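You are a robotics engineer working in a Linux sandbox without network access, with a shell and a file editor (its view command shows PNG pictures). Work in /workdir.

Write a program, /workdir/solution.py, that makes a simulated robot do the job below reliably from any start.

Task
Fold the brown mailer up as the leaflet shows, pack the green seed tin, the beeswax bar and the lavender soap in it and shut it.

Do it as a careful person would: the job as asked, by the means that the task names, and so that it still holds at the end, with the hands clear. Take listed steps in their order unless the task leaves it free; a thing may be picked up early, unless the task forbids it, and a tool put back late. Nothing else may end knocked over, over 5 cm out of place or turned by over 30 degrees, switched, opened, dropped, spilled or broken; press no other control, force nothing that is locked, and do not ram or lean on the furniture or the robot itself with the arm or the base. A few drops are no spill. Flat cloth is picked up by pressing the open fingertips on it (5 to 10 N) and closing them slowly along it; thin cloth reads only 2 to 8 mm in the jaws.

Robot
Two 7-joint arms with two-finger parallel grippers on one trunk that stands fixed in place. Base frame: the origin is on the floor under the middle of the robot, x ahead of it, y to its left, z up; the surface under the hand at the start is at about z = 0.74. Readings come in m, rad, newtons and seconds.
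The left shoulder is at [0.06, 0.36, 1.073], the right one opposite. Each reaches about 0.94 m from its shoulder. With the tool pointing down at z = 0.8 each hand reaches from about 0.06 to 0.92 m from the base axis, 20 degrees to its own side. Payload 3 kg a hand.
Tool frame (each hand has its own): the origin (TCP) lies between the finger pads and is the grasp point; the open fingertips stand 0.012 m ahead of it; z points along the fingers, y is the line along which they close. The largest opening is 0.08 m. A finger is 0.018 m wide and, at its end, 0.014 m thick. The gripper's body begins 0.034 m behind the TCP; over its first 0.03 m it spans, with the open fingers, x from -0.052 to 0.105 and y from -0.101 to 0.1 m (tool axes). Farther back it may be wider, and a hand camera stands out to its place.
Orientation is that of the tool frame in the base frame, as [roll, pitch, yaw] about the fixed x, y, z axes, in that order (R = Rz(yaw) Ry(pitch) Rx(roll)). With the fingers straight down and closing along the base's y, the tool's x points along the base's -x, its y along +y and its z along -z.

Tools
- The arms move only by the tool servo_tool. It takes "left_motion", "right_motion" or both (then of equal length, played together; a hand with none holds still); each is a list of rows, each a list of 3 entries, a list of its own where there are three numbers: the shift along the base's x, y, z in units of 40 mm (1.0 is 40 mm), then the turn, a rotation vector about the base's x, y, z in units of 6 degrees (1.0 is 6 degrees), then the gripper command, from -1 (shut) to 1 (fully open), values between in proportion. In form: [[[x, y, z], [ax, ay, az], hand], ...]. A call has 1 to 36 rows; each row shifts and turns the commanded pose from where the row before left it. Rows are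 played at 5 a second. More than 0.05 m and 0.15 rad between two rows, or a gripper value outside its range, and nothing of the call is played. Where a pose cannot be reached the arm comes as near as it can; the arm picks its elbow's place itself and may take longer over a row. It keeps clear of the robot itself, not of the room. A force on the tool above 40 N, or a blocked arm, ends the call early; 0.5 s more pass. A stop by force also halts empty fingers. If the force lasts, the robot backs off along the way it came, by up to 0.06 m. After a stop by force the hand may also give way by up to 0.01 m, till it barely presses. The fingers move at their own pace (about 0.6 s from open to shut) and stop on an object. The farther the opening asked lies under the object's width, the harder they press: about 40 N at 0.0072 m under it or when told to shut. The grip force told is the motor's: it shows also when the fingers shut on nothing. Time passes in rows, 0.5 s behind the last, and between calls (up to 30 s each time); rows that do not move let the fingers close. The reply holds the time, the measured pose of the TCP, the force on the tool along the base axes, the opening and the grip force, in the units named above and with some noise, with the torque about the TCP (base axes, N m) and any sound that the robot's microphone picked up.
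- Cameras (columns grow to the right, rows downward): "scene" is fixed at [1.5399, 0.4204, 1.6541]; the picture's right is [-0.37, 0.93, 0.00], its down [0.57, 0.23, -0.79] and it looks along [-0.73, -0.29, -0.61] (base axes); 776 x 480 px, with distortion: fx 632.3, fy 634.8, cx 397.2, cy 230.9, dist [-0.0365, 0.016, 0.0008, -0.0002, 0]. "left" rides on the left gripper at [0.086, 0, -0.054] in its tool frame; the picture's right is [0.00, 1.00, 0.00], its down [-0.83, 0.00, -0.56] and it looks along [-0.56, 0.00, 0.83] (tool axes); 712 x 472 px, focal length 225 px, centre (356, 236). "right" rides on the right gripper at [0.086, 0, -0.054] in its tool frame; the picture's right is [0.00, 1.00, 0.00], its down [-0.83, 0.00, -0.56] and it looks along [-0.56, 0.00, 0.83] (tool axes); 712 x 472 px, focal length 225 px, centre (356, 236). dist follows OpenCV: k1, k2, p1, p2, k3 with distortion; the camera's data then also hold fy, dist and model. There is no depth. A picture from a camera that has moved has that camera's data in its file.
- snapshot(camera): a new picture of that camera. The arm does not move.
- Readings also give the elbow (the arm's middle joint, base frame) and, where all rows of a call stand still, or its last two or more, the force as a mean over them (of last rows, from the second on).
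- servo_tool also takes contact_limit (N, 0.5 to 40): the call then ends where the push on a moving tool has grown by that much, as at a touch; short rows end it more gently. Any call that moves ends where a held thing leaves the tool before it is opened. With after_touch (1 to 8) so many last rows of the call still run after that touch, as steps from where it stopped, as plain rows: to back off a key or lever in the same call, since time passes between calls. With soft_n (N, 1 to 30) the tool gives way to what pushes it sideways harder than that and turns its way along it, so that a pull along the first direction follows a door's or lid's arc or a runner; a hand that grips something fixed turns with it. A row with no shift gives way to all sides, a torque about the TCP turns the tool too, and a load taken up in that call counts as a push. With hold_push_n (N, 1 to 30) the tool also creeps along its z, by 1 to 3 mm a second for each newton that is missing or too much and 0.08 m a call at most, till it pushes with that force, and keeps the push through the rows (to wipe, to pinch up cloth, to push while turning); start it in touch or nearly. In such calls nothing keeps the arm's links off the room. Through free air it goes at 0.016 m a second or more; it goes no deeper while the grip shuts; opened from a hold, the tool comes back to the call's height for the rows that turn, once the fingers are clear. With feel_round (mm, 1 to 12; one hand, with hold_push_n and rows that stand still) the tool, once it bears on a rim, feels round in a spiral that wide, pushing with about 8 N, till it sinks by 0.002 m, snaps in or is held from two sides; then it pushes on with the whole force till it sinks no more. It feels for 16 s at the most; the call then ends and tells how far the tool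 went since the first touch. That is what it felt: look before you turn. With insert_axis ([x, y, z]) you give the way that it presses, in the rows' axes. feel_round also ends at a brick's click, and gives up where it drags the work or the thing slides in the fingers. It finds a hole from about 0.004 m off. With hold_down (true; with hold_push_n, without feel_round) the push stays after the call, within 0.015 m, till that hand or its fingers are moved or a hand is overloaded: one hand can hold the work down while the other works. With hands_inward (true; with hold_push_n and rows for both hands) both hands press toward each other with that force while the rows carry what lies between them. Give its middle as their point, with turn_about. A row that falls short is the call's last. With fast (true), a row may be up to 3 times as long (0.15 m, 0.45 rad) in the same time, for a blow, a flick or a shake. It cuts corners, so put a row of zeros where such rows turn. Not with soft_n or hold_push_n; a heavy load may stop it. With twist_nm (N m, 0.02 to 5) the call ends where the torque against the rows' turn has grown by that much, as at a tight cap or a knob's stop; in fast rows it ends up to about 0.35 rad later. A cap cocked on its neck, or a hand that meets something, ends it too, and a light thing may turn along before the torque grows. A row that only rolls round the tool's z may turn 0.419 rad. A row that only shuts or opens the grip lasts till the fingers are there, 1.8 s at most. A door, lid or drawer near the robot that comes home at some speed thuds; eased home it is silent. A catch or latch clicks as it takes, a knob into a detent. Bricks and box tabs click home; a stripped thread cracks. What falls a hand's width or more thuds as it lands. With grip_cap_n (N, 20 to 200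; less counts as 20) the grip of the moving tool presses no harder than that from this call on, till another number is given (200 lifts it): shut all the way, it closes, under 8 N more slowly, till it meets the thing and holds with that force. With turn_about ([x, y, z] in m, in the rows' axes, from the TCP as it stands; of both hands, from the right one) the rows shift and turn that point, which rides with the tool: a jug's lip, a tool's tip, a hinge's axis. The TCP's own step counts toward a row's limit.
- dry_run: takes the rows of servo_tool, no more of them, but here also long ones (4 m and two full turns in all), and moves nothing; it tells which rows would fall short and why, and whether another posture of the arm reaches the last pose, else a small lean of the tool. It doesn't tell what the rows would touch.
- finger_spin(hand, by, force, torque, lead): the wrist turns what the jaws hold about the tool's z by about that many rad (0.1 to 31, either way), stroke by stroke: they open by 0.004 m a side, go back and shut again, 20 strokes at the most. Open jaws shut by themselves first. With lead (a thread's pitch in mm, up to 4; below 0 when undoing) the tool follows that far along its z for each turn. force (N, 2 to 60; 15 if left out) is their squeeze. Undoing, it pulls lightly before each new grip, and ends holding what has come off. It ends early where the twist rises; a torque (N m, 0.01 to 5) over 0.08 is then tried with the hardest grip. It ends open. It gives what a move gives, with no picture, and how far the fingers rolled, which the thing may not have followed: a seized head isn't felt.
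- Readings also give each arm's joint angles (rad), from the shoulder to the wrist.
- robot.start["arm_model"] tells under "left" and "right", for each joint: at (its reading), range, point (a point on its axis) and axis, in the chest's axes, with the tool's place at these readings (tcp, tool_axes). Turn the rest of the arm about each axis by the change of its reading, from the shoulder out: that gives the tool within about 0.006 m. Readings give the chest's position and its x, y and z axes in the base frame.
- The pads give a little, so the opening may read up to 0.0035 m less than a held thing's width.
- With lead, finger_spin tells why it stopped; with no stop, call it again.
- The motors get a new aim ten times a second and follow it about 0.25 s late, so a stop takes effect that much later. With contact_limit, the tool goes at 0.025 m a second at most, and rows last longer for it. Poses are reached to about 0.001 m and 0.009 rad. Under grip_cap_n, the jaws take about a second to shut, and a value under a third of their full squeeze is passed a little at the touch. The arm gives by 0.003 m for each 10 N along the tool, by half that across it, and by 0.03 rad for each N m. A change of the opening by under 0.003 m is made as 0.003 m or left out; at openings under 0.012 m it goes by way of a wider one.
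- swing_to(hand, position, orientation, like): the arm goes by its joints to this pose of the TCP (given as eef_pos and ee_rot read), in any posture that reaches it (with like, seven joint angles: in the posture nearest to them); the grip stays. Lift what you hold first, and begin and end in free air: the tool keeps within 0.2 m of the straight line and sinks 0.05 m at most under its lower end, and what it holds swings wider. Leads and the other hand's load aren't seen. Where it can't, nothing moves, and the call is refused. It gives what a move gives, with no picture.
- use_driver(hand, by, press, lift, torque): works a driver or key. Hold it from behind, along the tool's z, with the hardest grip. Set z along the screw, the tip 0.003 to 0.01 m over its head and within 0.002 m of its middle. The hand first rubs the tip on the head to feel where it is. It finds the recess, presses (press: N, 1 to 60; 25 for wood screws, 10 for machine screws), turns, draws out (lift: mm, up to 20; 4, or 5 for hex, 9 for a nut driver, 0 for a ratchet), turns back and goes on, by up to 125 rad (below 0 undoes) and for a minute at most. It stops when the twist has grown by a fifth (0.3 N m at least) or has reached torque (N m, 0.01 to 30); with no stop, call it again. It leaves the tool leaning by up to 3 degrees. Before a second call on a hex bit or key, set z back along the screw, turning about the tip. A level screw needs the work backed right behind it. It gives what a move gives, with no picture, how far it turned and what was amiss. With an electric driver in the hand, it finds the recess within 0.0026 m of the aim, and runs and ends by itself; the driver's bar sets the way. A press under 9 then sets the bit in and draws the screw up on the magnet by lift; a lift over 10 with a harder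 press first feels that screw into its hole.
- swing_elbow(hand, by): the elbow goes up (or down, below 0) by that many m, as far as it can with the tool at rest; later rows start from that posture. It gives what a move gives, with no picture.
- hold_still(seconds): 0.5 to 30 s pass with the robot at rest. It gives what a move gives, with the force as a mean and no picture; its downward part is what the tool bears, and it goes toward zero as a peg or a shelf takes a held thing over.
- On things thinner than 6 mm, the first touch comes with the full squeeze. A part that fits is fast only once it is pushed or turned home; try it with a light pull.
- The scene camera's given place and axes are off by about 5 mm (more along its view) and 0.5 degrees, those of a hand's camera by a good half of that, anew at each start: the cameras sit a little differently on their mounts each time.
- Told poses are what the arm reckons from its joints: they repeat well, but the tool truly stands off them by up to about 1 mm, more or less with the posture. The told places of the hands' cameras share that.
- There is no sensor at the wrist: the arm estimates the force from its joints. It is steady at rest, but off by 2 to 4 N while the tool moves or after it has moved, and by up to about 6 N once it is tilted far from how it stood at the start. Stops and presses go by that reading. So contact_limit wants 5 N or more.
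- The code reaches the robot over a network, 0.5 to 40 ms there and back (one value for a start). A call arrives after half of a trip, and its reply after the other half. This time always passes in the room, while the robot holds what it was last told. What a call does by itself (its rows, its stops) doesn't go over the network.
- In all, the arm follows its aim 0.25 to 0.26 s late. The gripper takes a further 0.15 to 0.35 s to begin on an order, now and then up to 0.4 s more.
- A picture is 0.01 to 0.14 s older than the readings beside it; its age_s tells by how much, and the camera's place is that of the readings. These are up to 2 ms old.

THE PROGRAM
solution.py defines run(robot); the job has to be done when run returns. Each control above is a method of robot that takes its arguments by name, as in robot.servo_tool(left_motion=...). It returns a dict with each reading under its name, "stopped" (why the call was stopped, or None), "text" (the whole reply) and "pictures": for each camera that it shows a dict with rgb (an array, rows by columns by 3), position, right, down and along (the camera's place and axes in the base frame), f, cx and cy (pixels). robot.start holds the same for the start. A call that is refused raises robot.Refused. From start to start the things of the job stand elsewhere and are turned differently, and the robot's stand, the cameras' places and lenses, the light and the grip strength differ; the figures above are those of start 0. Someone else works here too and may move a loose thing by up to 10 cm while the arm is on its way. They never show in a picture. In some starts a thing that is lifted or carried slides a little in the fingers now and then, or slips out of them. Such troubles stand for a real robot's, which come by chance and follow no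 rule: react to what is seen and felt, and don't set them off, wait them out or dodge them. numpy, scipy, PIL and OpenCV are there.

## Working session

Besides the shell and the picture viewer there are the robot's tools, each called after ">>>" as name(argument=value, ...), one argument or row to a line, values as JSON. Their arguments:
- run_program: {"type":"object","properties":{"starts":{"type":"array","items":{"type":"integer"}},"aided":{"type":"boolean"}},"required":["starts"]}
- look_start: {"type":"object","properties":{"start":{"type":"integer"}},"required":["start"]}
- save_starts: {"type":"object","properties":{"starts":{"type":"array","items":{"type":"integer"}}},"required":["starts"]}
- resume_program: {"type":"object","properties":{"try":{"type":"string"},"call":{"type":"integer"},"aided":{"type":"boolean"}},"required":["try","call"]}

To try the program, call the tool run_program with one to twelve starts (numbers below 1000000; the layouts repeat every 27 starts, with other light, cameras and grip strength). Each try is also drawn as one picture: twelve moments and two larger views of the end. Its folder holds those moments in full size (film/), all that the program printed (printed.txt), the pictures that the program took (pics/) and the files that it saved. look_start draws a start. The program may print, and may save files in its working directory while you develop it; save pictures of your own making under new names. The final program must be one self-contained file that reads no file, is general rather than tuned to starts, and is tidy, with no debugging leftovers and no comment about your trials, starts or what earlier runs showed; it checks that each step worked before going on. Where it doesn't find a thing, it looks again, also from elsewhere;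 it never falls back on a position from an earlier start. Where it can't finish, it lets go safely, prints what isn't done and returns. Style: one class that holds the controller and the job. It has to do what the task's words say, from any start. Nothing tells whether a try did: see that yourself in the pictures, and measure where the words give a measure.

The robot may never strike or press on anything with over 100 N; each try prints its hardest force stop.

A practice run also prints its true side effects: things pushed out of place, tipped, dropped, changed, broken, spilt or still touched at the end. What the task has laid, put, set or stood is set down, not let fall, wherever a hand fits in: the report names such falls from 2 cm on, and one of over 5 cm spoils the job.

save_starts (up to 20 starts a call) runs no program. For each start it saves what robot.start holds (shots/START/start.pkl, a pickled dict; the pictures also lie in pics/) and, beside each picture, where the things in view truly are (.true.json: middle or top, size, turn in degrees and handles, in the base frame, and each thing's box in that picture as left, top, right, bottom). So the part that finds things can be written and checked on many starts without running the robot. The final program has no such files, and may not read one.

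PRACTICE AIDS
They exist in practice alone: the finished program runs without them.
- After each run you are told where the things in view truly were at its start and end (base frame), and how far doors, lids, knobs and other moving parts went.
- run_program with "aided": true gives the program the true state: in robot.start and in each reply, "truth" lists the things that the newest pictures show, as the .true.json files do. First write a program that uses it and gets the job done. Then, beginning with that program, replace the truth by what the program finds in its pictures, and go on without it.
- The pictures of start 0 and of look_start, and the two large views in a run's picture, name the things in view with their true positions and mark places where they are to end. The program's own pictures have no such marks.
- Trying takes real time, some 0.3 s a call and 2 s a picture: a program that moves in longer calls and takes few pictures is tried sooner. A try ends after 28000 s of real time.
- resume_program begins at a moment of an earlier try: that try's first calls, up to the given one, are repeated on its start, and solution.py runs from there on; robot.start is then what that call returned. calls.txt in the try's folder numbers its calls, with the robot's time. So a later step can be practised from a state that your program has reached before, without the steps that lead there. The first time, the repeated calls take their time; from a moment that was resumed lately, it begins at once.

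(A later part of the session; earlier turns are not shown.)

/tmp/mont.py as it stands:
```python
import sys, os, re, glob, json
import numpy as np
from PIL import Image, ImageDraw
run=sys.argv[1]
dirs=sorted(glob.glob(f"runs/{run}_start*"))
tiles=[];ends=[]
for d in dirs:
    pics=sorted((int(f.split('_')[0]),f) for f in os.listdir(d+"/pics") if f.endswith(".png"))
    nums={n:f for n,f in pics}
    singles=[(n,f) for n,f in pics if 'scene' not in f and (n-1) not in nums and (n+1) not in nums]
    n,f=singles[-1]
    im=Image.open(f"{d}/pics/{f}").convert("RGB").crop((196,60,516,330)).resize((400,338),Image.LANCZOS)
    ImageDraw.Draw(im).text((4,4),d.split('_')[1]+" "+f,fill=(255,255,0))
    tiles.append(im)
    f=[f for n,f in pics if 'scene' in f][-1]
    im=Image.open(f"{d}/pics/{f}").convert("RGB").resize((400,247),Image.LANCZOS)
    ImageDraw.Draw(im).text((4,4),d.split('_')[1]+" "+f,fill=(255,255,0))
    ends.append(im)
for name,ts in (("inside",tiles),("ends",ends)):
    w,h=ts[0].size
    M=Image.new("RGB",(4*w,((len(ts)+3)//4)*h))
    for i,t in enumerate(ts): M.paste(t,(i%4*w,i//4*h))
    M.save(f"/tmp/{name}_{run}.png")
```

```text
truly, at the start (base frame, m): brown mailer middle [0.7, 0.003, 0.741], turned 104.0 degrees; green seed tin middle [0.863, 0.087, 0.748], turned -116.0 degrees; brown mailer inside top [0.696, 0.002, 0.743], turned 104.0 degrees; beeswax bar middle [0.889, -0.113, 0.748], turned -174.0 degrees; lavender soap middle [0.322, 0.147, 0.749], turned 72.0 degrees; mailer leaflet middle [0.519, -0.369, 0.873], turned -179.0 degrees; brown mailer left back ear middle [0.65, -0.125, 0.741], turned to 0.0 degrees (shut 90.0, open 0.0); brown mailer left inner wall middle [0.745, -0.178, 0.741], turned to -0.0 degrees (shut 90.0, open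 0.0); brown mailer left wall top middle [0.738, -0.147, 0.741], turned to -0.0 degrees (shut 90.0, open 0.0); brown mailer left lid wing middle [0.57, -0.136, 0.741], turned to 0.0 degrees (shut 90.0, open 0.0); brown mailer right lid wing middle [0.519, 0.064, 0.741], turned to 0.0 degrees (shut 90.0, open 0.0); brown mailer right inner wall middle [0.654, 0.184, 0.741], turned to -0.0 degrees (shut 90.0, open 0.0); brown mailer right back ear middle [0.595, 0.093, 0.741], turned to 0.0 degrees (shut 90.0, open 0.0); brown mailer left outer wall middle [0.73, -0.116, 0.741], turned to -0.0 degrees (shut 90.0, open 0.0); brown mailer right wall top middle [0.662, 0.153, 0.741], turned to -0.0 degrees (shut 90.0, open 0.0); brown mailer right outer wall middle [0.67, 0.122, 0.741], turned to -0.0 degrees (shut 90.0, open 0.0)
truly, at the end (base frame, m): brown mailer middle [0.561, 0.072, 0.741], turned -1.0 degrees; mailer leaflet middle [0.519, -0.369, 0.873], turned -179.0 degrees; brown mailer left wall top middle [0.471, 0.073, 0.8], turned to 89.0 degrees (shut 90.0, open 0.0); brown mailer back wall middle [0.561, 0.123, 0.771], turned to 90.8 degrees (shut 90.0, open 0.0); brown mailer front wall middle [0.56, 0.02, 0.77], turned to 89.3 degrees (shut 90.0, open 0.0); brown mailer lid middle [0.561, 0.073, 0.798], turned to 91.5 degrees (shut 90.0, open 0.0); brown mailer tuck flap middle [0.56, 0.024, 0.77], turned to 88.0 degrees (shut 90.0, open 0.0); brown mailer left inner wall middle [0.475, 0.073, 0.771], turned to 90.3 degrees (shut 90.0, open 0.0); brown mailer left outer wall middle [0.467, 0.073, 0.771], turned to 89.5 degrees (shut 90.0, open 0.0); brown mailer right wall top middle [0.651, 0.071, 0.799], turned to 91.3 degrees (shut 90.0, open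 0.0); brown mailer right lid wing middle [0.641, 0.073, 0.776], turned to 94.2 degrees (shut 90.0, open 0.0); brown mailer right inner wall middle [0.647, 0.071, 0.771], turned to 87.9 degrees (shut 90.0, open 0.0); brown mailer right outer wall middle [0.654, 0.071, 0.771], turned to 89.5 degrees (shut 90.0, open 0.0)
truly, parts that move: brown mailer left back ear turns from 90 (shut) to 0 (open) degrees: 0 at the start, -31.9 to 161.8 on the way, 89.4 at the end; brown mailer left inner wall turns from 90 (shut) to 0 (open) degrees: -0 at the start, -0 to 108.7 on the way, 90.3 at the end; brown mailer left wall top turns from 90 (shut) to 0 (open) degrees: -0 at the start, -0.1 to 91 on the way, 89 at the end; brown mailer left lid wing turns from 90 (shut) to 0 (open) degrees: 0 at the start, 0 to 155.3 on the way, 92.5 at the end; brown mailer right lid wing turns from 90 (shut) to 0 (open) degrees: 0 at the start, -0.4 to 158.1 on the way, 94.2 at the end; brown mailer right inner wall turns from 90 (shut) to 0 (open) degrees: -0 at the start, -0 to 109.9 on the way, 87.9 at the end; brown mailer right back ear turns from 90 (shut) to 0 (open) degrees: 0 at the start, -31.9 to 164 on the way, 89.4 at the end; brown mailer left outer wall turns from 90 (shut) to 0 (open) degrees: -0 at the start, -0 to 91.1 on the way, 89.5 at the end
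The mailer is folded, packed and shut.

start 331: the program ran to its end; ended at 1196 s after 717 calls; force stops 1, the hardest at 40 N; side effects: none; picture: runs/108_start331/film.png
truly, at the start (base frame, m): brown mailer middle [0.551, 0.177, 0.741], turned -148.0 degrees; green seed tin middle [0.932, 0.212, 0.748], turned -115.0 degrees; brown mailer inside top [0.553, 0.174, 0.743], turned -148.0 degrees; beeswax bar middle [0.81, -0.023, 0.748], turned -38.0 degrees; lavender soap middle [0.354, 0.256, 0.749], turned -130.0 degrees; mailer leaflet middle [0.539, -0.217, 0.873], turned 179.0 degrees; brown mailer front wall middle [0.508, 0.245, 0.741], turned to 0.0 degrees (shut 90.0, open 0.0); brown mailer left front ear middle [0.604, 0.304, 0.741], turned to -0.0 degrees (shut 90.0, open 0.0); brown mailer right front ear middle [0.414, 0.184, 0.741], turned to -0.0 degrees (shut 90.0, open 0.0); brown mailer tuck flap middle [0.677, -0.021, 0.741], turned to -0.0 degrees (shut 90.0, open 0.0); brown mailer right lid wing middle [0.55, -0.013, 0.741], turned to 0.0 degrees (shut 90.0, open 0.0); brown mailer left outer wall middle [0.655, 0.243, 0.741], turned to -0.0 degrees (shut 90.0, open 0.0); brown mailer lid middle [0.637, 0.043, 0.741], turned to -0.0 degrees (shut 90.0, open 0.0); brown mailer right outer wall middle [0.448, 0.112, 0.741], turned to -0.0 degrees (shut 90.0, open 0.0); brown mailer left wall top middle [0.682, 0.26, 0.741], turned to -0.0 degrees (shut 90.0, open 0.0); brown mailer left inner wall middle [0.709, 0.277, 0.741], turned to -0.0 degrees (shut 90.0, open 0.0)
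truly, at the end (base frame, m): brown mailer middle [0.535, 0.126, 0.741], turned 1.0 degrees; mailer leaflet middle [0.539, -0.217, 0.873], turned 179.0 degrees; brown mailer left wall top middle [0.445, 0.124, 0.799], turned to 90.9 degrees (shut 90.0, open 0.0); brown mailer back wall middle [0.534, 0.177, 0.771], turned to 90.8 degrees (shut 90.0, open 0.0); brown mailer lid middle [0.535, 0.126, 0.798], turned to 91.5 degrees (shut 90.0, open 0.0); brown mailer front wall middle [0.536, 0.074, 0.77], turned to 89.4 degrees (shut 90.0, open 0.0); brown mailer left inner wall middle [0.449, 0.124, 0.771], turned to 88.4 degrees (shut 90.0, open 0.0); brown mailer left outer wall middle [0.442, 0.124, 0.771], turned to 89.5 degrees (shut 90.0, open 0.0); brown mailer right wall top middle [0.625, 0.127, 0.8], turned to 89.0 degrees (shut 90.0, open 0.0); brown mailer right inner wall middle [0.622, 0.127, 0.771], turned to 90.3 degrees (shut 90.0, open 0.0); brown mailer right outer wall middle [0.629, 0.127, 0.771], turned to 89.5 degrees (shut 90.0, open 0.0)
truly, parts that move: brown mailer front wall turns from 90 (shut) to 0 (open) degrees: 0 at the start, 0 to 146.4 on the way, 89.4 at the end; brown mailer left front ear turns from 90 (shut) to 0 (open) degrees: -0 at the start, -23.2 to 161.5 on the way, 89.4 at the end; brown mailer right front ear turns from 90 (shut) to 0 (open) degrees: -0 at the start, -23.2 to 161.6 on the way, 89.4 at the end; brown mailer tuck flap turns from 90 (shut) to 0 (open) degrees: -0 at the start, -1.9 to 116.7 on the way, 88 at the end; brown mailer right lid wing turns from 90 (shut) to 0 (open) degrees: 0 at the start, -0.9 to 156.9 on the way, 93.1 at the end; brown mailer left outer wall turns from 90 (shut) to 0 (open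) degrees: -0 at the start, -0 to 90.8 on the way, 89.5 at the end; brown mailer lid turns from 90 (shut) to 0 (open) degrees: -0 at the start, -45.7 to 91.5 on the way, 91.5 at the end; brown mailer right outer wall turns from 90 (shut) to 0 (open) degrees: -0 at the start, -0 to 90.6 on the way, 89.5 at the end
making room: the beeswax bar slipped out of the jaws
packing the beeswax bar: stopped (left hand): the held thing left the tool; the commanded pose is now the measured one
The mailer is folded, packed and shut.

start 333: the program ran to its end; ended at 1088 s after 635 calls; force stops 0; side effects: none; picture: runs/108_start333/film.png
truly, at the start (base frame, m): brown mailer middle [0.645, 0.033, 0.741], turned 118.0 degrees; green seed tin middle [0.846, 0.139, 0.748], turned -104.0 degrees; brown mailer inside top [0.642, 0.031, 0.743], turned 118.0 degrees; beeswax bar middle [0.857, -0.002, 0.748], turned -124.0 degrees; lavender soap middle [0.302, 0.1, 0.749], turned -35.0 degrees; brown mailer right inner wall middle [0.557, 0.197, 0.741], turned to -0.0 degrees (shut 90.0, open 0.0); brown mailer right wall top middle [0.572, 0.17, 0.741], turned to -0.0 degrees (shut 90.0, open 0.0); brown mailer right outer wall middle [0.587, 0.141, 0.741], turned to -0.0 degrees (shut 90.0, open 0.0); brown mailer right back ear middle [0.522, 0.095, 0.741], turned to 0.0 degrees (shut 90.0, open 0.0); brown mailer right front ear middle [0.661, 0.17, 0.741], turned to -0.0 degrees (shut 90.0, open 0.0); brown mailer right lid wing middle [0.456, 0.048, 0.741], turned to 0.0 degrees (shut 90.0, open 0.0); mailer leaflet middle [0.616, -0.362, 0.873], turned -177.0 degrees; brown mailer back wall middle [0.574, -0.005, 0.741], turned to -0.0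 degrees (shut 90.0, open 0.0); brown mailer left back ear middle [0.629, -0.103, 0.741], turned to 0.0 degrees (shut 90.0, open 0.0); brown mailer left lid wing middle [0.554, -0.133, 0.741], turned to 0.0 degrees (shut 90.0, open 0.0); brown mailer front wall middle [0.716, 0.071, 0.741], turned to 0.0 degrees (shut 90.0, open 0.0)
truly, at the end (base frame, m): brown mailer middle [0.546, 0.077, 0.741], turned -1.0 degrees; brown mailer left wall top middle [0.456, 0.078, 0.8], turned to 89.8 degrees (shut 90.0, open 0.0); brown mailer back wall middle [0.547, 0.128, 0.771], turned to 90.8 degrees (shut 90.0, open 0.0); brown mailer lid middle [0.546, 0.077, 0.798], turned to 91.5 degrees (shut 90.0, open 0.0); brown mailer front wall middle [0.545, 0.025, 0.77], turned to 89.4 degrees (shut 90.0, open 0.0); brown mailer tuck flap middle [0.545, 0.028, 0.77], turned to 88.1 degrees (shut 90.0, open 0.0); mailer leaflet middle [0.616, -0.362, 0.873], turned -177.0 degrees; brown mailer left inner wall middle [0.459, 0.078, 0.771], turned to 89.5 degrees (shut 90.0, open 0.0); brown mailer left outer wall middle [0.452, 0.078, 0.771], turned to 89.5 degrees (shut 90.0, open 0.0); brown mailer right wall top middle [0.636, 0.075, 0.8], turned to 90.4 degrees (shut 90.0, open 0.0); brown mailer right lid wing middle [0.627, 0.077, 0.776], turned to 92.6 degrees (shut 90.0, open 0.0); brown mailer right inner wall middle [0.632, 0.075, 0.771], turned to 88.8 degrees (shut 90.0, open 0.0); brown mailer right outer wall middle [0.639, 0.075, 0.771], turned to 89.5 degrees (shut 90.0, open 0.0)
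truly, parts that move: brown mailer right inner wall turns from 90 (shut) to 0 (open) degrees: -0 at the start, -0.1 to 107.2 on the way, 88.8 at the end; brown mailer right wall top turns from 90 (shut) to 0 (open) degrees: -0 at the start, -0.2 to 98.9 on the way, 90.4 at the end; brown mailer right outer wall turns from 90 (shut) to 0 (open) degrees: -0 at the start, -0 to 90.6 on the way, 89.5 at the end; brown mailer right back ear turns from 90 (shut) to 0 (open) degrees: 0 at the start, -42 to 165.3 on the way, 89.5 at the end; brown mailer right front ear turns from 90 (shut) to 0 (open) degrees: -0 at the start, -19.9 to 162.8 on the way, 89.4 at the end; brown mailer right lid wing turns from 90 (shut) to 0 (open) degrees: 0 at the start, -1.5 to 155.7 on the way, 92.6 at the end; brown mailer back wall turns from 90 (shut) to 0 (open) degrees: -0 at the start, -0 to 151.5 on the way, 90.8 at the end; brown mailer left back ear turns from 90 (shut) to 0 (open) degrees: 0 at the start, -42 to 160.8 on the way, 89.4 at the end
The mailer is folded, packed and shut.

start 337: the program ran to its end; ended at 1193 s after 702 calls; force stops 0; side effects: none; picture: runs/108_start337/film.png
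truly, at the start (base frame, m): brown mailer middle [0.588, 0.027, 0.741], turned -146.0 degrees; green seed tin middle [0.818, 0.054, 0.748], turned -135.0 degrees; brown mailer inside top [0.59, 0.023, 0.743], turned -146.0 degrees; beeswax bar middle [0.87, -0.088, 0.748], turned -5.0 degrees; lavender soap middle [0.343, 0.036, 0.749], turned -20.0 degrees; brown mailer left front ear middle [0.638, 0.155, 0.741], turned to -0.0 degrees (shut 90.0, open 0.0); brown mailer front wall middle [0.544, 0.093, 0.741], turned to 0.0 degrees (shut 90.0, open 0.0); brown mailer left outer wall middle [0.69, 0.095, 0.741], turned to -0.0 degrees (shut 90.0, open 0.0); brown mailer left wall top middle [0.717, 0.113, 0.741], turned to -0.0 degrees (shut 90.0, open 0.0); brown mailer left inner wall middle [0.743, 0.13, 0.741], turned to -0.0 degrees (shut 90.0, open 0.0); brown mailer right front ear middle [0.451, 0.03, 0.741], turned to -0.0 degrees (shut 90.0, open 0.0); brown mailer right back ear middle [0.539, -0.102, 0.741], turned to 0.0 degrees (shut 90.0, open 0.0); mailer leaflet middle [0.641, -0.344, 0.873], turned -175.0 degrees; brown mailer right lid wing middle [0.591, -0.164, 0.741], turned to 0.0 degrees (shut 90.0, open 0.0); brown mailer right wall top middle [0.459, -0.059, 0.741], turned to -0.0 degrees (shut 90.0, open 0.0); brown mailer right inner wall middle [0.433, -0.077, 0.741], turned to -0.0 degrees (shut 90.0, open 0.0)
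truly, at the end (base frame, m): brown mailer middle [0.56, 0.086, 0.741], turned -1.0 degrees; brown mailer left wall top middle [0.47, 0.087, 0.8], turned to 90.3 degrees (shut 90.0, open 0.0); brown mailer back wall middle [0.561, 0.137, 0.771], turned to 90.7 degrees (shut 90.0, open 0.0); brown mailer front wall middle [0.559, 0.034, 0.77], turned to 89.3 degrees (shut 90.0, open 0.0); brown mailer lid middle [0.56, 0.087, 0.798], turned to 91.5 degrees (shut 90.0, open 0.0); brown mailer tuck flap middle [0.559, 0.038, 0.77], turned to 88.0 degrees (shut 90.0, open 0.0); mailer leaflet middle [0.641, -0.344, 0.873], turned -175.0 degrees; brown mailer left inner wall middle [0.474, 0.087, 0.771], turned to 89.0 degrees (shut 90.0, open 0.0); brown mailer left outer wall middle [0.466, 0.087, 0.771], turned to 89.5 degrees (shut 90.0, open 0.0); brown mailer right wall top middle [0.65, 0.085, 0.799], turned to 90.8 degrees (shut 90.0, open 0.0); brown mailer right lid wing middle [0.641, 0.087, 0.777], turned to 92.8 degrees (shut 90.0, open 0.0); brown mailer right inner wall middle [0.646, 0.085, 0.771], turned to 88.4 degrees (shut 90.0, open 0.0); brown mailer right outer wall middle [0.654, 0.085, 0.771], turned to 89.5 degrees (shut 90.0, open 0.0)
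truly, parts that move: brown mailer left front ear turns from 90 (shut) to 0 (open) degrees: -0 at the start, -21.8 to 161.9 on the way, 89.5 at the end; brown mailer front wall turns from 90 (shut) to 0 (open) degrees: 0 at the start, 0 to 145.9 on the way, 89.3 at the end; brown mailer left outer wall turns from 90 (shut) to 0 (open) degrees: -0 at the start, -0 to 91.2 on the way, 89.5 at the end; brown mailer left wall top turns from 90 (shut) to 0 (open) degrees: -0 at the start, -1.2 to 94.4 on the way, 90.3 at the end; brown mailer left inner wall turns from 90 (shut) to 0 (open) degrees: -0 at the start, -0.7 to 108.2 on the way, 89 at the end; brown mailer right front ear turns from 90 (shut) to 0 (open) degrees: -0 at the start, -21.8 to 163.3 on the way, 89.5 at the end; brown mailer right back ear turns from 90 (shut) to 0 (open) degrees: 0 at the start, -44.7 to 164.2 on the way, 89.4 at the end; brown mailer right lid wing turns from 90 (shut) to 0 (open) degrees: 0 at the start, -1 to 156.4 on the way, 92.8 at the end
locking the right wall: the right hand is held back
The mailer is folded, packed and shut.

start 339: the program ran to its end; ended at 1106 s after 651 calls; force stops 1, the hardest at 40 N; side effects: none; picture: runs/108_start339/film.png
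truly, at the start (base frame, m): brown mailer middle [0.627, 0.125, 0.741], turned 64.0 degrees; green seed tin middle [0.925, 0.202, 0.748], turned 8.0 degrees; brown mailer inside top [0.623, 0.127, 0.743], turned 64.0 degrees; beeswax bar middle [0.826, 0.262, 0.748], turned -11.0 degrees; lavender soap middle [0.313, 0.193, 0.749], turned -170.0 degrees; brown mailer left inner wall middle [0.546, -0.043, 0.741], turned to -0.0 degrees (shut 90.0, open 0.0); brown mailer left wall top middle [0.56, -0.014, 0.741], turned to -0.0 degrees (shut 90.0, open 0.0); brown mailer left outer wall middle [0.574, 0.015, 0.741], turned to -0.0 degrees (shut 90.0, open 0.0); brown mailer left back ear middle [0.507, 0.058, 0.741], turned to 0.0 degrees (shut 90.0, open 0.0); brown mailer right lid wing middle [0.527, 0.287, 0.741], turned to 0.0 degrees (shut 90.0, open 0.0); mailer leaflet middle [0.7, -0.194, 0.873], turned -171.0 degrees; brown mailer tuck flap middle [0.415, 0.226, 0.741], turned to -0.0 degrees (shut 90.0, open 0.0); brown mailer left lid wing middle [0.438, 0.101, 0.741], turned to 0.0 degrees (shut 90.0, open 0.0); brown mailer left front ear middle [0.65, -0.01, 0.741], turned to -0.0 degrees (shut 90.0, open 0.0); brown mailer lid middle [0.483, 0.194, 0.741], turned to -0.0 degrees (shut 90.0, open 0.0); brown mailer right back ear middle [0.604, 0.261, 0.741], turned to 0.0 degrees (shut 90.0, open 0.0)
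truly, at the end (base frame, m): brown mailer middle [0.533, 0.135, 0.741], turned 1.0 degrees; brown mailer left wall top middle [0.443, 0.133, 0.799], turned to 91.6 degrees (shut 90.0, open 0.0); brown mailer back wall middle [0.532, 0.186, 0.771], turned to 90.9 degrees (shut 90.0, open 0.0); brown mailer lid middle [0.533, 0.135, 0.797], turned to 91.5 degrees (shut 90.0, open 0.0); brown mailer front wall middle [0.534, 0.083, 0.77], turned to 89.3 degrees (shut 90.0, open 0.0); mailer leaflet middle [0.7, -0.194, 0.873], turned -171.0 degrees; brown mailer left inner wall middle [0.447, 0.133, 0.771], turned to 87.7 degrees (shut 90.0, open 0.0); brown mailer left outer wall middle [0.44, 0.133, 0.771], turned to 89.5 degrees (shut 90.0, open 0.0); brown mailer right wall top middle [0.624, 0.137, 0.8], turned to 89.1 degrees (shut 90.0, open 0.0); brown mailer right inner wall middle [0.62, 0.136, 0.771], turned to 90.2 degrees (shut 90.0, open 0.0); brown mailer right outer wall middle [0.627, 0.137, 0.771], turned to 89.5 degrees (shut 90.0, open 0.0)
truly, parts that move: brown mailer left inner wall turns from 90 (shut) to 0 (open) degrees: -0 at the start, -0 to 103.2 on the way, 87.7 at the end; brown mailer left wall top turns from 90 (shut) to 0 (open) degrees: -0 at the start, -0 to 96.1 on the way, 91.6 at the end; brown mailer left outer wall turns from 90 (shut) to 0 (open) degrees: -0 at the start, -0 to 90.8 on the way, 89.5 at the end; brown mailer left back ear turns from 90 (shut) to 0 (open) degrees: 0 at the start, -46.5 to 163.6 on the way, 89.4 at the end; brown mailer right lid wing turns from 90 (shut) to 0 (open) degrees: 0 at the start, -1.2 to 161.4 on the way, 95.8 at the end; brown mailer tuck flap turns from 90 (shut) to 0 (open)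 degrees: -0 at the start, -1.3 to 116.6 on the way, 88 at the end; brown mailer left lid wing turns from 90 (shut) to 0 (open) degrees: 0 at the start, -0.1 to 162.3 on the way, 96.8 at the end; brown mailer left front ear turns from 90 (shut) to 0 (open) degrees: -0 at the start, -18.4 to 161.3 on the way, 89.4 at the end
The mailer is folded, packed and shut.

start 340: the program ran to its end; ended at 1111 s after 671 calls; force stops 0; side effects: none; picture: runs/108_start340/film.png
truly, at the start (base frame, m): brown mailer middle [0.59, 0.124, 0.741], turned 162.0 degrees; green seed tin middle [0.851, 0.144, 0.748], turned 99.0 degrees; brown mailer inside top [0.589, 0.12, 0.743], turned 162.0 degrees; beeswax bar middle [0.93, 0.239, 0.748], turned -90.0 degrees; lavender soap middle [0.371, -0.049, 0.749], turned -180.0 degrees; mailer leaflet middle [0.551, -0.257, 0.873], turned -176.0 degrees; brown mailer tuck flap middle [0.519, -0.1, 0.741], turned to -0.0 degrees (shut 90.0, open 0.0); brown mailer lid middle [0.542, -0.028, 0.741], turned to -0.0 degrees (shut 90.0, open 0.0); brown mailer right lid wing middle [0.444, 0.003, 0.741], turned to 0.0 degrees (shut 90.0, open 0.0); brown mailer back wall middle [0.566, 0.047, 0.741], turned to -0.0 degrees (shut 90.0, open 0.0); brown mailer right back ear middle [0.459, 0.082, 0.741], turned to 0.0 degrees (shut 90.0, open 0.0); brown mailer left lid wing middle [0.64, -0.06, 0.741], turned to 0.0 degrees (shut 90.0, open 0.0); brown mailer left back ear middle [0.674, 0.014, 0.741], turned to 0.0 degrees (shut 90.0, open 0.0); brown mailer right front ear middle [0.507, 0.233, 0.741], turned to -0.0 degrees (shut 90.0, open 0.0); brown mailer right outer wall middle [0.474, 0.161,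 0.741], turned to -0.0 degrees (shut 90.0, open 0.0); brown mailer right wall top middle [0.443, 0.171, 0.741], turned to -0.0 degrees (shut 90.0, open 0.0)
truly, at the end (base frame, m): brown mailer middle [0.561, 0.114, 0.741], turned 0.0 degrees; mailer leaflet middle [0.551, -0.257, 0.873], turned -176.0 degrees; brown mailer left wall top middle [0.471, 0.114, 0.8], turned to 90.1 degrees (shut 90.0, open 0.0); brown mailer back wall middle [0.561, 0.165, 0.771], turned to 90.9 degrees (shut 90.0, open 0.0); brown mailer front wall middle [0.561, 0.062, 0.77], turned to 89.3 degrees (shut 90.0, open 0.0); brown mailer lid middle [0.561, 0.115, 0.797], turned to 91.5 degrees (shut 90.0, open 0.0); brown mailer left inner wall middle [0.474, 0.114, 0.771], turned to 89.1 degrees (shut 90.0, open 0.0); brown mailer left outer wall middle [0.467, 0.114, 0.771], turned to 89.5 degrees (shut 90.0, open 0.0); brown mailer right wall top middle [0.651, 0.114, 0.8], turned to 89.8 degrees (shut 90.0, open 0.0); brown mailer right lid wing middle [0.642, 0.115, 0.776], turned to 91.9 degrees (shut 90.0, open 0.0); brown mailer right inner wall middle [0.647, 0.114, 0.771], turned to 89.4 degrees (shut 90.0, open 0.0); brown mailer right outer wall middle [0.654, 0.114, 0.771], turned to 89.5 degrees (shut 90.0, open 0.0)
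truly, parts that move: brown mailer tuck flap turns from 90 (shut) to 0 (open) degrees: -0 at the start, -1.8 to 116.4 on the way, 88 at the end; brown mailer lid turns from 90 (shut) to 0 (open) degrees: -0 at the start, -45.5 to 91.5 on the way, 91.5 at the end; brown mailer right lid wing turns from 90 (shut) to 0 (open) degrees: 0 at the start, -1.1 to 154.6 on the way, 91.9 at the end; brown mailer back wall turns from 90 (shut) to 0 (open) degrees: -0 at the start, -0 to 152.4 on the way, 90.9 at the end; brown mailer right back ear turns from 90 (shut) to 0 (open) degrees: 0 at the start, -44.6 to 164 on the way, 89.5 at the end; brown mailer left lid wing turns from 90 (shut) to 0 (open) degrees: 0 at the start, 0 to 159.7 on the way, 95.1 at the end; brown mailer left back ear turns from 90 (shut) to 0 (open) degrees: 0 at the start, -44.6 to 166.2 on the way, 89.5 at the end; brown mailer right front ear turns from 90 (shut) to 0 (open) degrees: -0 at the start, -18.7 to 160.3 on the way, 89.5 at the end
The mailer is folded, packed and shut.

start 342: the program ran to its end; ended at 1148 s after 695 calls; force stops 2, the hardest at 40 N; side effects: none; picture: runs/108_start342/film.png
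truly, at the start (base frame, m): brown mailer middle [0.575, 0.044, 0.741], turned 178.0 degrees; green seed tin middle [0.854, 0.013, 0.748], turned 99.0 degrees; brown mailer inside top [0.574, 0.04, 0.743], turned 178.0 degrees; beeswax bar middle [0.755, -0.164, 0.748], turned 63.0 degrees; lavender soap middle [0.279, 0.073, 0.749], turned -74.0 degrees; mailer leaflet middle [0.555, -0.358, 0.873], turned 180.0 degrees; brown mailer tuck flap middle [0.565, -0.191, 0.741], turned to -0.0 degrees (shut 90.0, open 0.0); brown mailer lid middle [0.568, -0.116, 0.741], turned to -0.0 degrees (shut 90.0, open 0.0); brown mailer left lid wing middle [0.671, -0.12, 0.741], turned to 0.0 degrees (shut 90.0, open 0.0); brown mailer right front ear middle [0.465, 0.127, 0.741], turned to -0.0 degrees (shut 90.0, open 0.0); brown mailer front wall middle [0.578, 0.124, 0.741], turned to 0.0 degrees (shut 90.0, open 0.0); brown mailer right lid wing middle [0.465, -0.112, 0.741], turned to 0.0 degrees (shut 90.0, open 0.0); brown mailer back wall middle [0.571, -0.037, 0.741], turned to -0.0 degrees (shut 90.0, open 0.0); brown mailer right outer wall middle [0.452, 0.049, 0.741], turned to -0.0 degrees (shut 90.0, open 0.0); brown mailer left back ear middle [0.684, -0.04, 0.741], turned to 0.0 degrees (shut 90.0, open 0.0); brown mailer right wall top middle [0.42, 0.05, 0.741], turned to -0.0 degrees (shut 90.0, open 0.0)
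truly, at the end (base frame, m): brown mailer middle [0.56, 0.076, 0.741], turned 0.0 degrees; mailer leaflet middle [0.555, -0.358, 0.873], turned 180.0 degrees; brown mailer left wall top middle [0.47, 0.076, 0.8], turned to 88.8 degrees (shut 90.0, open 0.0); brown mailer back wall middle [0.56, 0.127, 0.771], turned to 90.0 degrees (shut 90.0, open 0.0); brown mailer lid middle [0.56, 0.077, 0.798], turned to 91.5 degrees (shut 90.0, open 0.0); brown mailer front wall middle [0.559, 0.024, 0.77], turned to 89.2 degrees (shut 90.0, open 0.0); brown mailer tuck flap middle [0.559, 0.027, 0.771], turned to 88.0 degrees (shut 90.0, open 0.0); brown mailer left inner wall middle [0.473, 0.076, 0.771], turned to 90.5 degrees (shut 90.0, open 0.0); brown mailer left outer wall middle [0.466, 0.076, 0.771], turned to 89.5 degrees (shut 90.0, open 0.0); brown mailer right wall top middle [0.65, 0.075, 0.8], turned to 89.4 degrees (shut 90.0, open 0.0); brown mailer right lid wing middle [0.641, 0.077, 0.777], turned to 93.1 degrees (shut 90.0, open 0.0); brown mailer right inner wall middle [0.646, 0.075, 0.771], turned to 89.9 degrees (shut 90.0, open 0.0); brown mailer right outer wall middle [0.653, 0.075, 0.771], turned to 89.5 degrees (shut 90.0, open 0.0)
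truly, parts that move: brown mailer tuck flap turns from 90 (shut) to 0 (open) degrees: -0 at the start, -1.3 to 117 on the way, 88 at the end; brown mailer lid turns from 90 (shut) to 0 (open) degrees: -0 at the start, -50.6 to 91.5 on the way, 91.5 at the end; brown mailer left lid wing turns from 90 (shut) to 0 (open) degrees: 0 at the start, 0 to 155.9 on the way, 92.9 at the end; brown mailer right front ear turns from 90 (shut) to 0 (open) degrees: -0 at the start, -26.4 to 163.7 on the way, 89.5 at the end; brown mailer front wall turns from 90 (shut) to 0 (open) degrees: 0 at the start, 0 to 147.5 on the way, 89.2 at the end; brown mailer right lid wing turns from 90 (shut) to 0 (open) degrees: 0 at the start, -0.5 to 156.4 on the way, 93.1 at the end; brown mailer back wall turns from 90 (shut) to 0 (open) degrees: -0 at the start, -0 to 149.3 on the way, 90 at the end; brown mailer right outer wall turns from 90 (shut) to 0 (open) degrees: -0 at the start, -0 to 90.6 on the way, 89.5 at the end
making room: stopped in row 2 (left hand): the held thing left the tool; the commanded pose is now the measured one
The mailer is folded, packed and shut.

start 345: the program ran to its end; ended at 1040 s after 607 calls; force stops 1, the hardest at 40 N; side effects: none; picture: runs/108_start345/film.png
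truly, at the start (base frame, m): brown mailer middle [0.64, -0.021, 0.741], turned 88.0 degrees; green seed tin middle [0.847, 0.008, 0.748], turned -87.0 degrees; brown mailer inside top [0.636, -0.021, 0.743], turned 88.0 degrees; beeswax bar middle [0.806, -0.156, 0.748], turned 3.0 degrees; lavender soap middle [0.292, 0.092, 0.749], turned 43.0 degrees; mailer leaflet middle [0.632, -0.395, 0.873], turned -172.0 degrees; brown mailer right inner wall middle [0.648, 0.165, 0.741], turned to -0.0 degrees (shut 90.0, open 0.0); brown mailer right wall top middle [0.647, 0.133, 0.741], turned to -0.0 degrees (shut 90.0, open 0.0); brown mailer right outer wall middle [0.646, 0.101, 0.741], turned to -0.0 degrees (shut 90.0, open 0.0); brown mailer right back ear middle [0.566, 0.094, 0.741], turned to 0.0 degrees (shut 90.0, open 0.0); brown mailer right front ear middle [0.724, 0.088, 0.741], turned to -0.0 degrees (shut 90.0, open 0.0); brown mailer left inner wall middle [0.632, -0.207, 0.741], turned to -0.0 degrees (shut 90.0, open 0.0); brown mailer left wall top middle [0.634, -0.176, 0.741], turned to -0.0 degrees (shut 90.0, open 0.0); brown mailer right lid wing middle [0.485, 0.089, 0.741], turned to 0.0 degrees (shut 90.0, open 0.0); brown mailer left back ear middle [0.556, -0.13, 0.741], turned to 0.0 degrees (shut 90.0, open 0.0); brown mailer left outer wall middle [0.635, -0.144, 0.741], turned to -0.0 degrees (shut 90.0, open 0.0)
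truly, at the end (base frame, m): brown mailer back wall middle [0.56, 0.087, 0.771], turned to 90.8 degrees (shut 90.0, open 0.0); brown mailer left wall top middle [0.471, 0.033, 0.799], turned to 91.6 degrees (shut 90.0, open 0.0); brown mailer lid middle [0.561, 0.036, 0.797], turned to 91.5 degrees (shut 90.0, open 0.0); brown mailer front wall middle [0.563, -0.016, 0.77], turned to 89.4 degrees (shut 90.0, open 0.0); mailer leaflet middle [0.632, -0.395, 0.873], turned -172.0 degrees; brown mailer left lid wing middle [0.48, 0.035, 0.776], turned to 90.8 degrees (shut 90.0, open 0.0); brown mailer left inner wall middle [0.475, 0.033, 0.771], turned to 87.7 degrees (shut 90.0, open 0.0); brown mailer left outer wall middle [0.468, 0.033, 0.771], turned to 89.5 degrees (shut 90.0, open 0.0); brown mailer right wall top middle [0.651, 0.038, 0.799], turned to 90.8 degrees (shut 90.0, open 0.0); brown mailer right inner wall middle [0.648, 0.038, 0.771], turned to 88.5 degrees (shut 90.0, open 0.0); brown mailer right outer wall middle [0.655, 0.038, 0.771], turned to 89.5 degrees (shut 90.0, open 0.0)
truly, parts that move: brown mailer right inner wall turns from 90 (shut) to 0 (open) degrees: -0 at the start, -0 to 98.2 on the way, 88.5 at the end; brown mailer right wall top turns from 90 (shut) to 0 (open) degrees: -0 at the start, -0 to 98.9 on the way, 90.8 at the end; brown mailer right outer wall turns from 90 (shut) to 0 (open) degrees: -0 at the start, -0 to 90.6 on the way, 89.5 at the end; brown mailer right back ear turns from 90 (shut) to 0 (open) degrees: 0 at the start, -40.5 to 163.7 on the way, 89.5 at the end; brown mailer right front ear turns from 90 (shut) to 0 (open) degrees: -0 at the start, -27.8 to 163.7 on the way, 89.4 at the end; brown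 mailer left inner wall turns from 90 (shut) to 0 (open) degrees: -0 at the start, -0 to 100.6 on the way, 87.7 at the end; brown mailer left wall top turns from 90 (shut) to 0 (open) degrees: -0 at the start, -0 to 95.3 on the way, 91.6 at the end; brown mailer right lid wing turns from 90 (shut) to 0 (open) degrees: 0 at the start, -0.7 to 156.6 on the way, 93.2 at the end
The mailer is folded, packed and shut.

start 350: the program ran to its end; ended at 1126 s after 677 calls; force stops 0; side effects: none; picture: runs/108_start350/film.png
truly, at the start (base frame, m): brown mailer middle [0.545, 0.109, 0.741], turned 176.0 degrees; green seed tin middle [0.872, -0.046, 0.748], turned -67.0 degrees; brown mailer inside top [0.545, 0.105, 0.743], turned 176.0 degrees; beeswax bar middle [0.87, 0.159, 0.748], turned 113.0 degrees; lavender soap middle [0.306, 0.01, 0.749], turned -141.0 degrees; mailer leaflet middle [0.54, -0.299, 0.873], turned -176.0 degrees; brown mailer front wall middle [0.551, 0.189, 0.741], turned to 0.0 degrees (shut 90.0, open 0.0); brown mailer left lid wing middle [0.636, -0.058, 0.741], turned to 0.0 degrees (shut 90.0, open 0.0); brown mailer tuck flap middle [0.527, -0.125, 0.741], turned to -0.0 degrees (shut 90.0, open 0.0); brown mailer right front ear middle [0.439, 0.197, 0.741], turned to -0.0 degrees (shut 90.0, open 0.0); brown mailer left front ear middle [0.663, 0.18, 0.741], turned to -0.0 degrees (shut 90.0, open 0.0); brown mailer lid middle [0.533, -0.05, 0.741], turned to -0.0 degrees (shut 90.0, open 0.0); brown mailer left back ear middle [0.651, 0.022, 0.741], turned to 0.0 degrees (shut 90.0, open 0.0); brown mailer right outer wall middle [0.423, 0.119, 0.741], turned to -0.0 degrees (shut 90.0, open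 0.0); brown mailer back wall middle [0.539, 0.029, 0.741], turned to -0.0 degrees (shut 90.0, open 0.0); brown mailer right wall top middle [0.391, 0.121, 0.741], turned to -0.0 degrees (shut 90.0, open 0.0)
truly, at the end (base frame, m): brown mailer middle [0.548, 0.122, 0.741], turned 0.0 degrees; mailer leaflet middle [0.54, -0.299, 0.873], turned -176.0 degrees; brown mailer left wall top middle [0.458, 0.122, 0.8], turned to 90.1 degrees (shut 90.0, open 0.0); brown mailer back wall middle [0.548, 0.173, 0.771], turned to 90.6 degrees (shut 90.0, open 0.0); brown mailer front wall middle [0.548, 0.07, 0.77], turned to 89.3 degrees (shut 90.0, open 0.0); brown mailer lid middle [0.548, 0.123, 0.798], turned to 91.5 degrees (shut 90.0, open 0.0); brown mailer tuck flap middle [0.548, 0.073, 0.77], turned to 88.0 degrees (shut 90.0, open 0.0); brown mailer left inner wall middle [0.461, 0.122, 0.771], turned to 89.2 degrees (shut 90.0, open 0.0); brown mailer left outer wall middle [0.454, 0.122, 0.771], turned to 89.5 degrees (shut 90.0, open 0.0); brown mailer right wall top middle [0.638, 0.122, 0.799], turned to 91.8 degrees (shut 90.0, open 0.0); brown mailer right lid wing middle [0.628, 0.124, 0.777], turned to 94.2 degrees (shut 90.0, open 0.0); brown mailer right inner wall middle [0.634, 0.122, 0.771], turned to 87.5 degrees (shut 90.0, open 0.0); brown mailer right outer wall middle [0.641, 0.122, 0.771], turned to 89.5 degrees (shut 90.0, open 0.0)
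truly, parts that move: brown mailer front wall turns from 90 (shut) to 0 (open) degrees: 0 at the start, 0 to 144.7 on the way, 89.3 at the end; brown mailer left lid wing turns from 90 (shut) to 0 (open) degrees: 0 at the start, 0 to 160.3 on the way, 95.3 at the end; brown mailer tuck flap turns from 90 (shut) to 0 (open) degrees: -0 at the start, -1.5 to 118 on the way, 88 at the end; brown mailer right front ear turns from 90 (shut) to 0 (open) degrees: -0 at the start, -18.7 to 163 on the way, 89.4 at the end; brown mailer left front ear turns from 90 (shut) to 0 (open) degrees: -0 at the start, -18.7 to 160.8 on the way, 89.5 at the end; brown mailer lid turns from 90 (shut) to 0 (open) degrees: -0 at the start, -46.8 to 91.5 on the way, 91.5 at the end; brown mailer left back ear turns from 90 (shut) to 0 (open) degrees: 0 at the start, -43.2 to 164.9 on the way, 89.5 at the end; brown mailer right outer wall turns from 90 (shut) to 0 (open) degrees: -0 at the start, -0 to 90.6 on the way, 89.5 at the end
The mailer is folded, packed and shut.
```

```bash
cd /workdir && python3 /tmp/mont.py 108 && ls -la /tmp/inside_108.png /tmp/ends_108.png; for d in runs/108_*; do echo $d; cat $d/printed.txt; done
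```

```text
-rw-r--r-- 1 agent agent 1985959 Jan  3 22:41 /tmp/ends_108.png
-rw-r--r-- 1 agent agent 1942535 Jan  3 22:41 /tmp/inside_108.png
runs/108_start320
The mailer is folded, packed and shut.
runs/108_start325
locking the right wall: the right hand is held back
The mailer is folded, packed and shut.
runs/108_start326
The mailer is folded, packed and shut.
runs/108_start329
The mailer is folded, packed and shut.
runs/108_start331
making room: the beeswax bar slipped out of the jaws
packing the beeswax bar: stopped (left hand): the held thing left the tool; the commanded pose is now the measured one
The mailer is folded, packed and shut.
runs/108_start333
The mailer is folded, packed and shut.
runs/108_start337
locking the right wall: the right hand is held back
The mailer is folded, packed and shut.
runs/108_start339
The mailer is folded, packed and shut.
runs/108_start340
The mailer is folded, packed and shut.
runs/108_start342
making room: stopped in row 2 (left hand): the held thing left the tool; the commanded pose is now the measured one
The mailer is folded, packed and shut.
runs/108_start345
The mailer is folded, packed and shut.
runs/108_start350
The mailer is folded, packed and shut.
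```

View /tmp/inside_108.png

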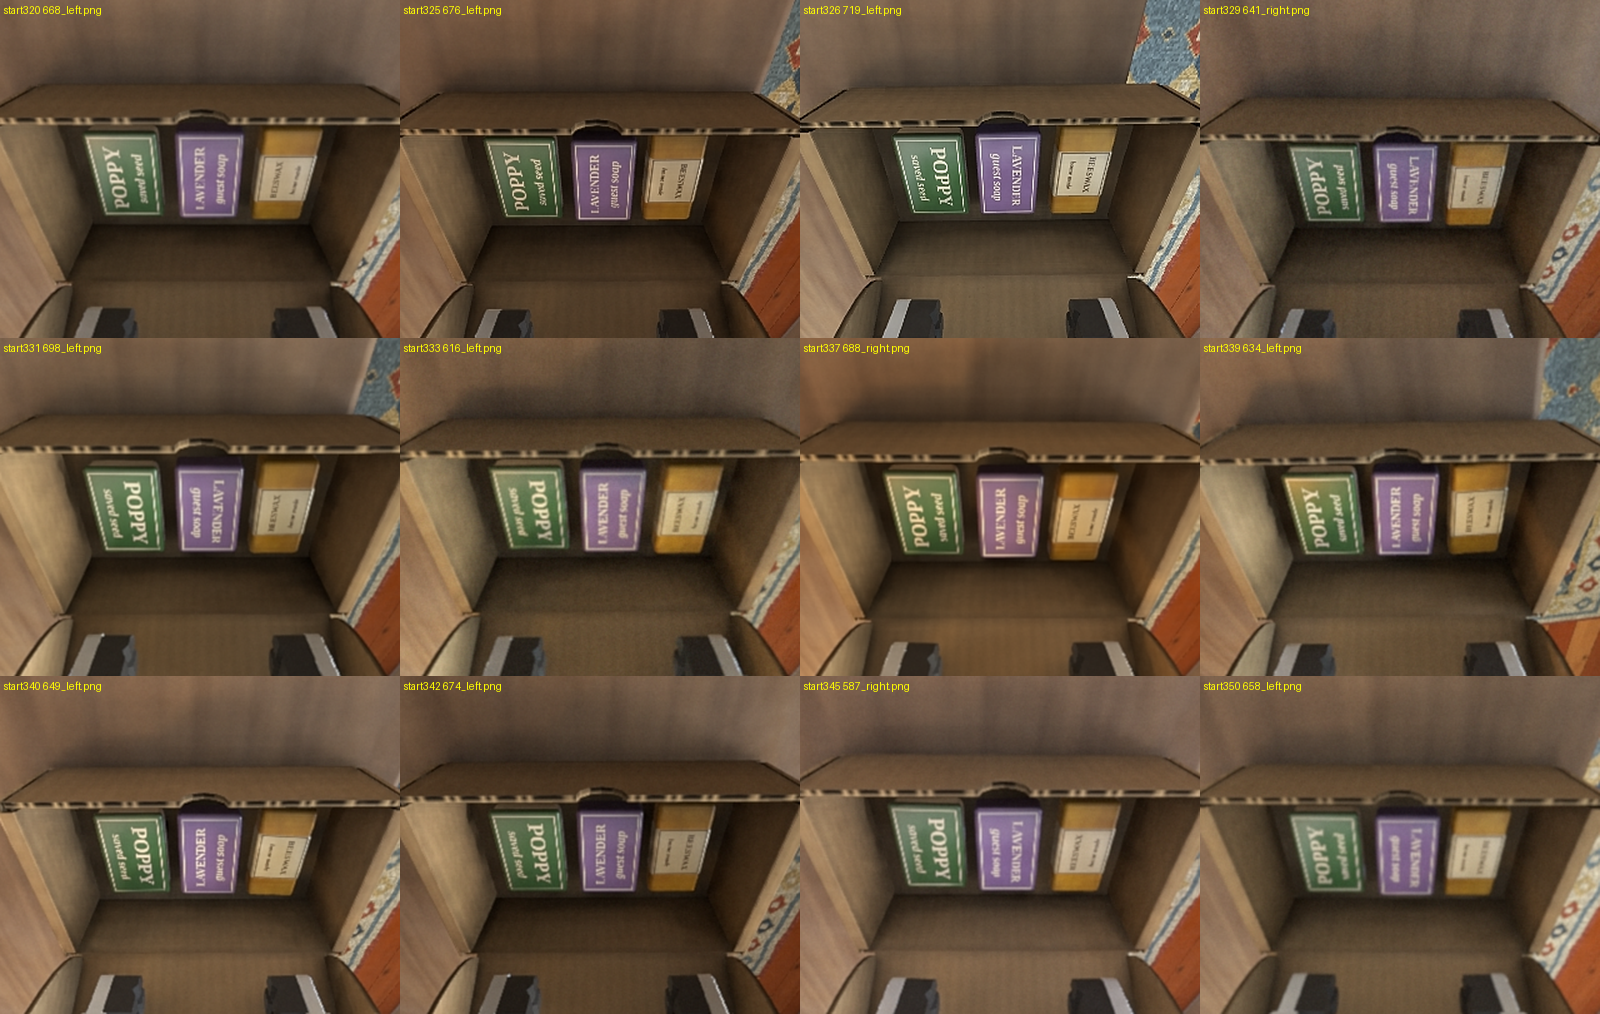

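View /tmp/ends_108.png

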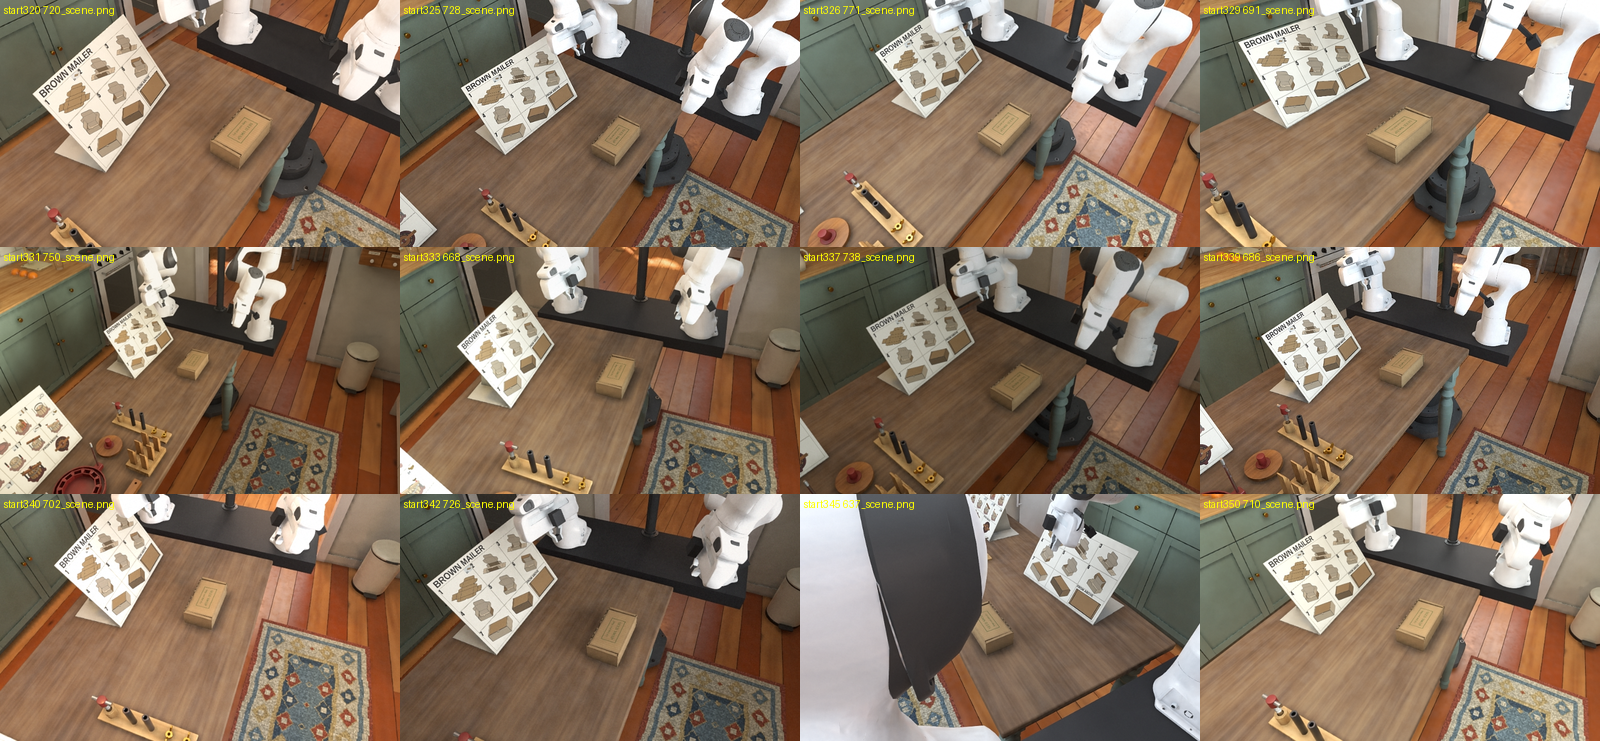

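```bash
cd /workdir && cmp solution.py bak/solution_108.py && echo unchanged; grep -nE "open\(|imread|imwrite|pickle|np\.(load|save)|truth|\.json|debug|TODO|start [0-9]|trial|earlier run" solution.py; grep -nE "^(class|def|import|from) " solution.py; grep -n "print(" solution.py; python3 -m pyflakes solution.py 2>&1 | head; ls runs/108_start320; for s in 320 329 331 339 342 345; do echo == $s; grep -niE "stop|force" runs/108_start$s/calls.txt | cut -c1-220 | head -8; done; head -5 runs/108_start320/calls.txt
```

```text
unchanged
8:import contextlib
9:import itertools
10:import re
11:from functools import partial
13:import cv2
14:import numpy as np
15:from scipy.linalg import block_diag
16:from scipy.optimize import least_squares
17:from scipy.spatial.transform import Rotation
64:def sin(degrees):
68:def cos(degrees):
72:def wrap(degrees):
76:def bearing(vector):
80:def turn(x=0.0, y=0.0, z=0.0):
85:def turn_between(start, end):
90:def down(camera, lean_y=0.0, lean_x=0.0):
96:def raised(pose, height):
100:def sides_of(outline):
109:def rim_of(outline):
119:def cut_panels():
155:class MailerJob:
1943:def run(robot):
217:    def footprint(self, *place):
695:        blank = self.distance_to(self.footprint())
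1166:            yield spot + 3 * (not box and self.at(self.footprint(), spot)) * UP
1404:        free = np.any([self.footprint(self.centre + t * drag, self.yaw) | self.footprint(place + 1.1 * t * (aside - place), turned)
1921:            print(f"{name}: {trouble}")
1938:                print("Not done: " + ", ".join(name for name, *_ in steps[index:]))
1940:        print("The mailer is folded, packed and shut.")
python3.13: No module named pyflakes
calls.txt
film
film.png
pics
printed.txt
solution.py
== 320
== 329
== 331
== 339
== 342
== 345
1 1.2 s servo_tool
2 1.2 s snapshot
3 1.3 s snapshot
4 1.3 s snapshot
5 4.9 s servo_tool
```

```bash
cd /workdir && grep -n "stopped" solution.py; sed -n 1,20p solution.py; sed -n 1895,1944p solution.py
```

```text
393:        """Servo through world poses, both hands in time. Returns why the robot stopped early, if it did."""
410:            stop, aims = self.reply["stopped"], dict(self.aim)
457:        if self.heed(self.robot.hold_still(seconds=seconds))["stopped"]:
458:            raise RuntimeError(self.reply["stopped"])
533:            if self.reply["stopped"]:
534:                raise RuntimeError(self.reply["stopped"])
1896:        if self.reply["stopped"]:
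"""Fold a roll-end mailer from its flat blank, pack three goods in it and shut it.

Lengths are in mm and angles in degrees. World points use the base's x and y, with z counted from the
table. Mailer points lie about the middle of its floor: x along the creases of the front and back
walls, y toward the lid. A pose is the place of the fingertips, the tool's axes and, if given, the
opening of the jaws.
"""
import contextlib
import itertools
import re
from functools import partial

import cv2
import numpy as np
from scipy.linalg import block_diag
from scipy.optimize import least_squares
from scipy.spatial.transform import Rotation

HANDS = ("left", "right")
OTHER = {"left": "right", "right": "left"}
        """After a mishap, put down what is held, get both hands clear, the one that came last first, and look afresh."""
        if self.reply["stopped"]:
            self.aim = {hand: self.pose(hand) for hand in HANDS}
        self.pressing = None
        self.move(*[[self.pose(hand)] for hand in HANDS], step=4)
        self.wait(1)
        low = sorted((hand for hand in HANDS if self.aim[hand][0][2] < 200), key=lambda hand: hand != self.latest)
        for hand in low:
                if self.held and self.opening(hand) > 25 and self.gap[hand] == 0:
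                    self.set_down(hand)
                else:
                    self.let_go(hand, max(self.gap[hand], self.opening(hand) + 16 * (self.opening(hand) > 1)), 80)
        if self.siding is None:
            return
        for hand in low:
            self.rise(hand, 130)
        self.review(*creases)
        if self.held:
            self.goods[self.held], self.held = self.seek_good(self.held, self.snap("scene", *HANDS)), None

    @staticmethod
    def tried(name, action):
        try:
            action()
        except Exception as trouble:
            print(f"{name}: {trouble}")
            return False
        return True

    def attempt(self, name, work, done, creases):
        """Do a step until it is seen to be done; whatever goes wrong, get clear before the next try."""
        for _ in range(8):
            if not any(self.tried(name, action) for action in [work] + [partial(self.recover, creases)] * 4):
                return False
            if done():
                return True
        return False

    def run(self):
        steps = list(self.steps())
        for index, step in enumerate(steps):
            if not self.attempt(*step):
                print("Not done: " + ", ".join(name for name, *_ in steps[index:]))
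                return
        print("The mailer is folded, packed and shut.")


def run(robot):
    MailerJob(robot).run()
```

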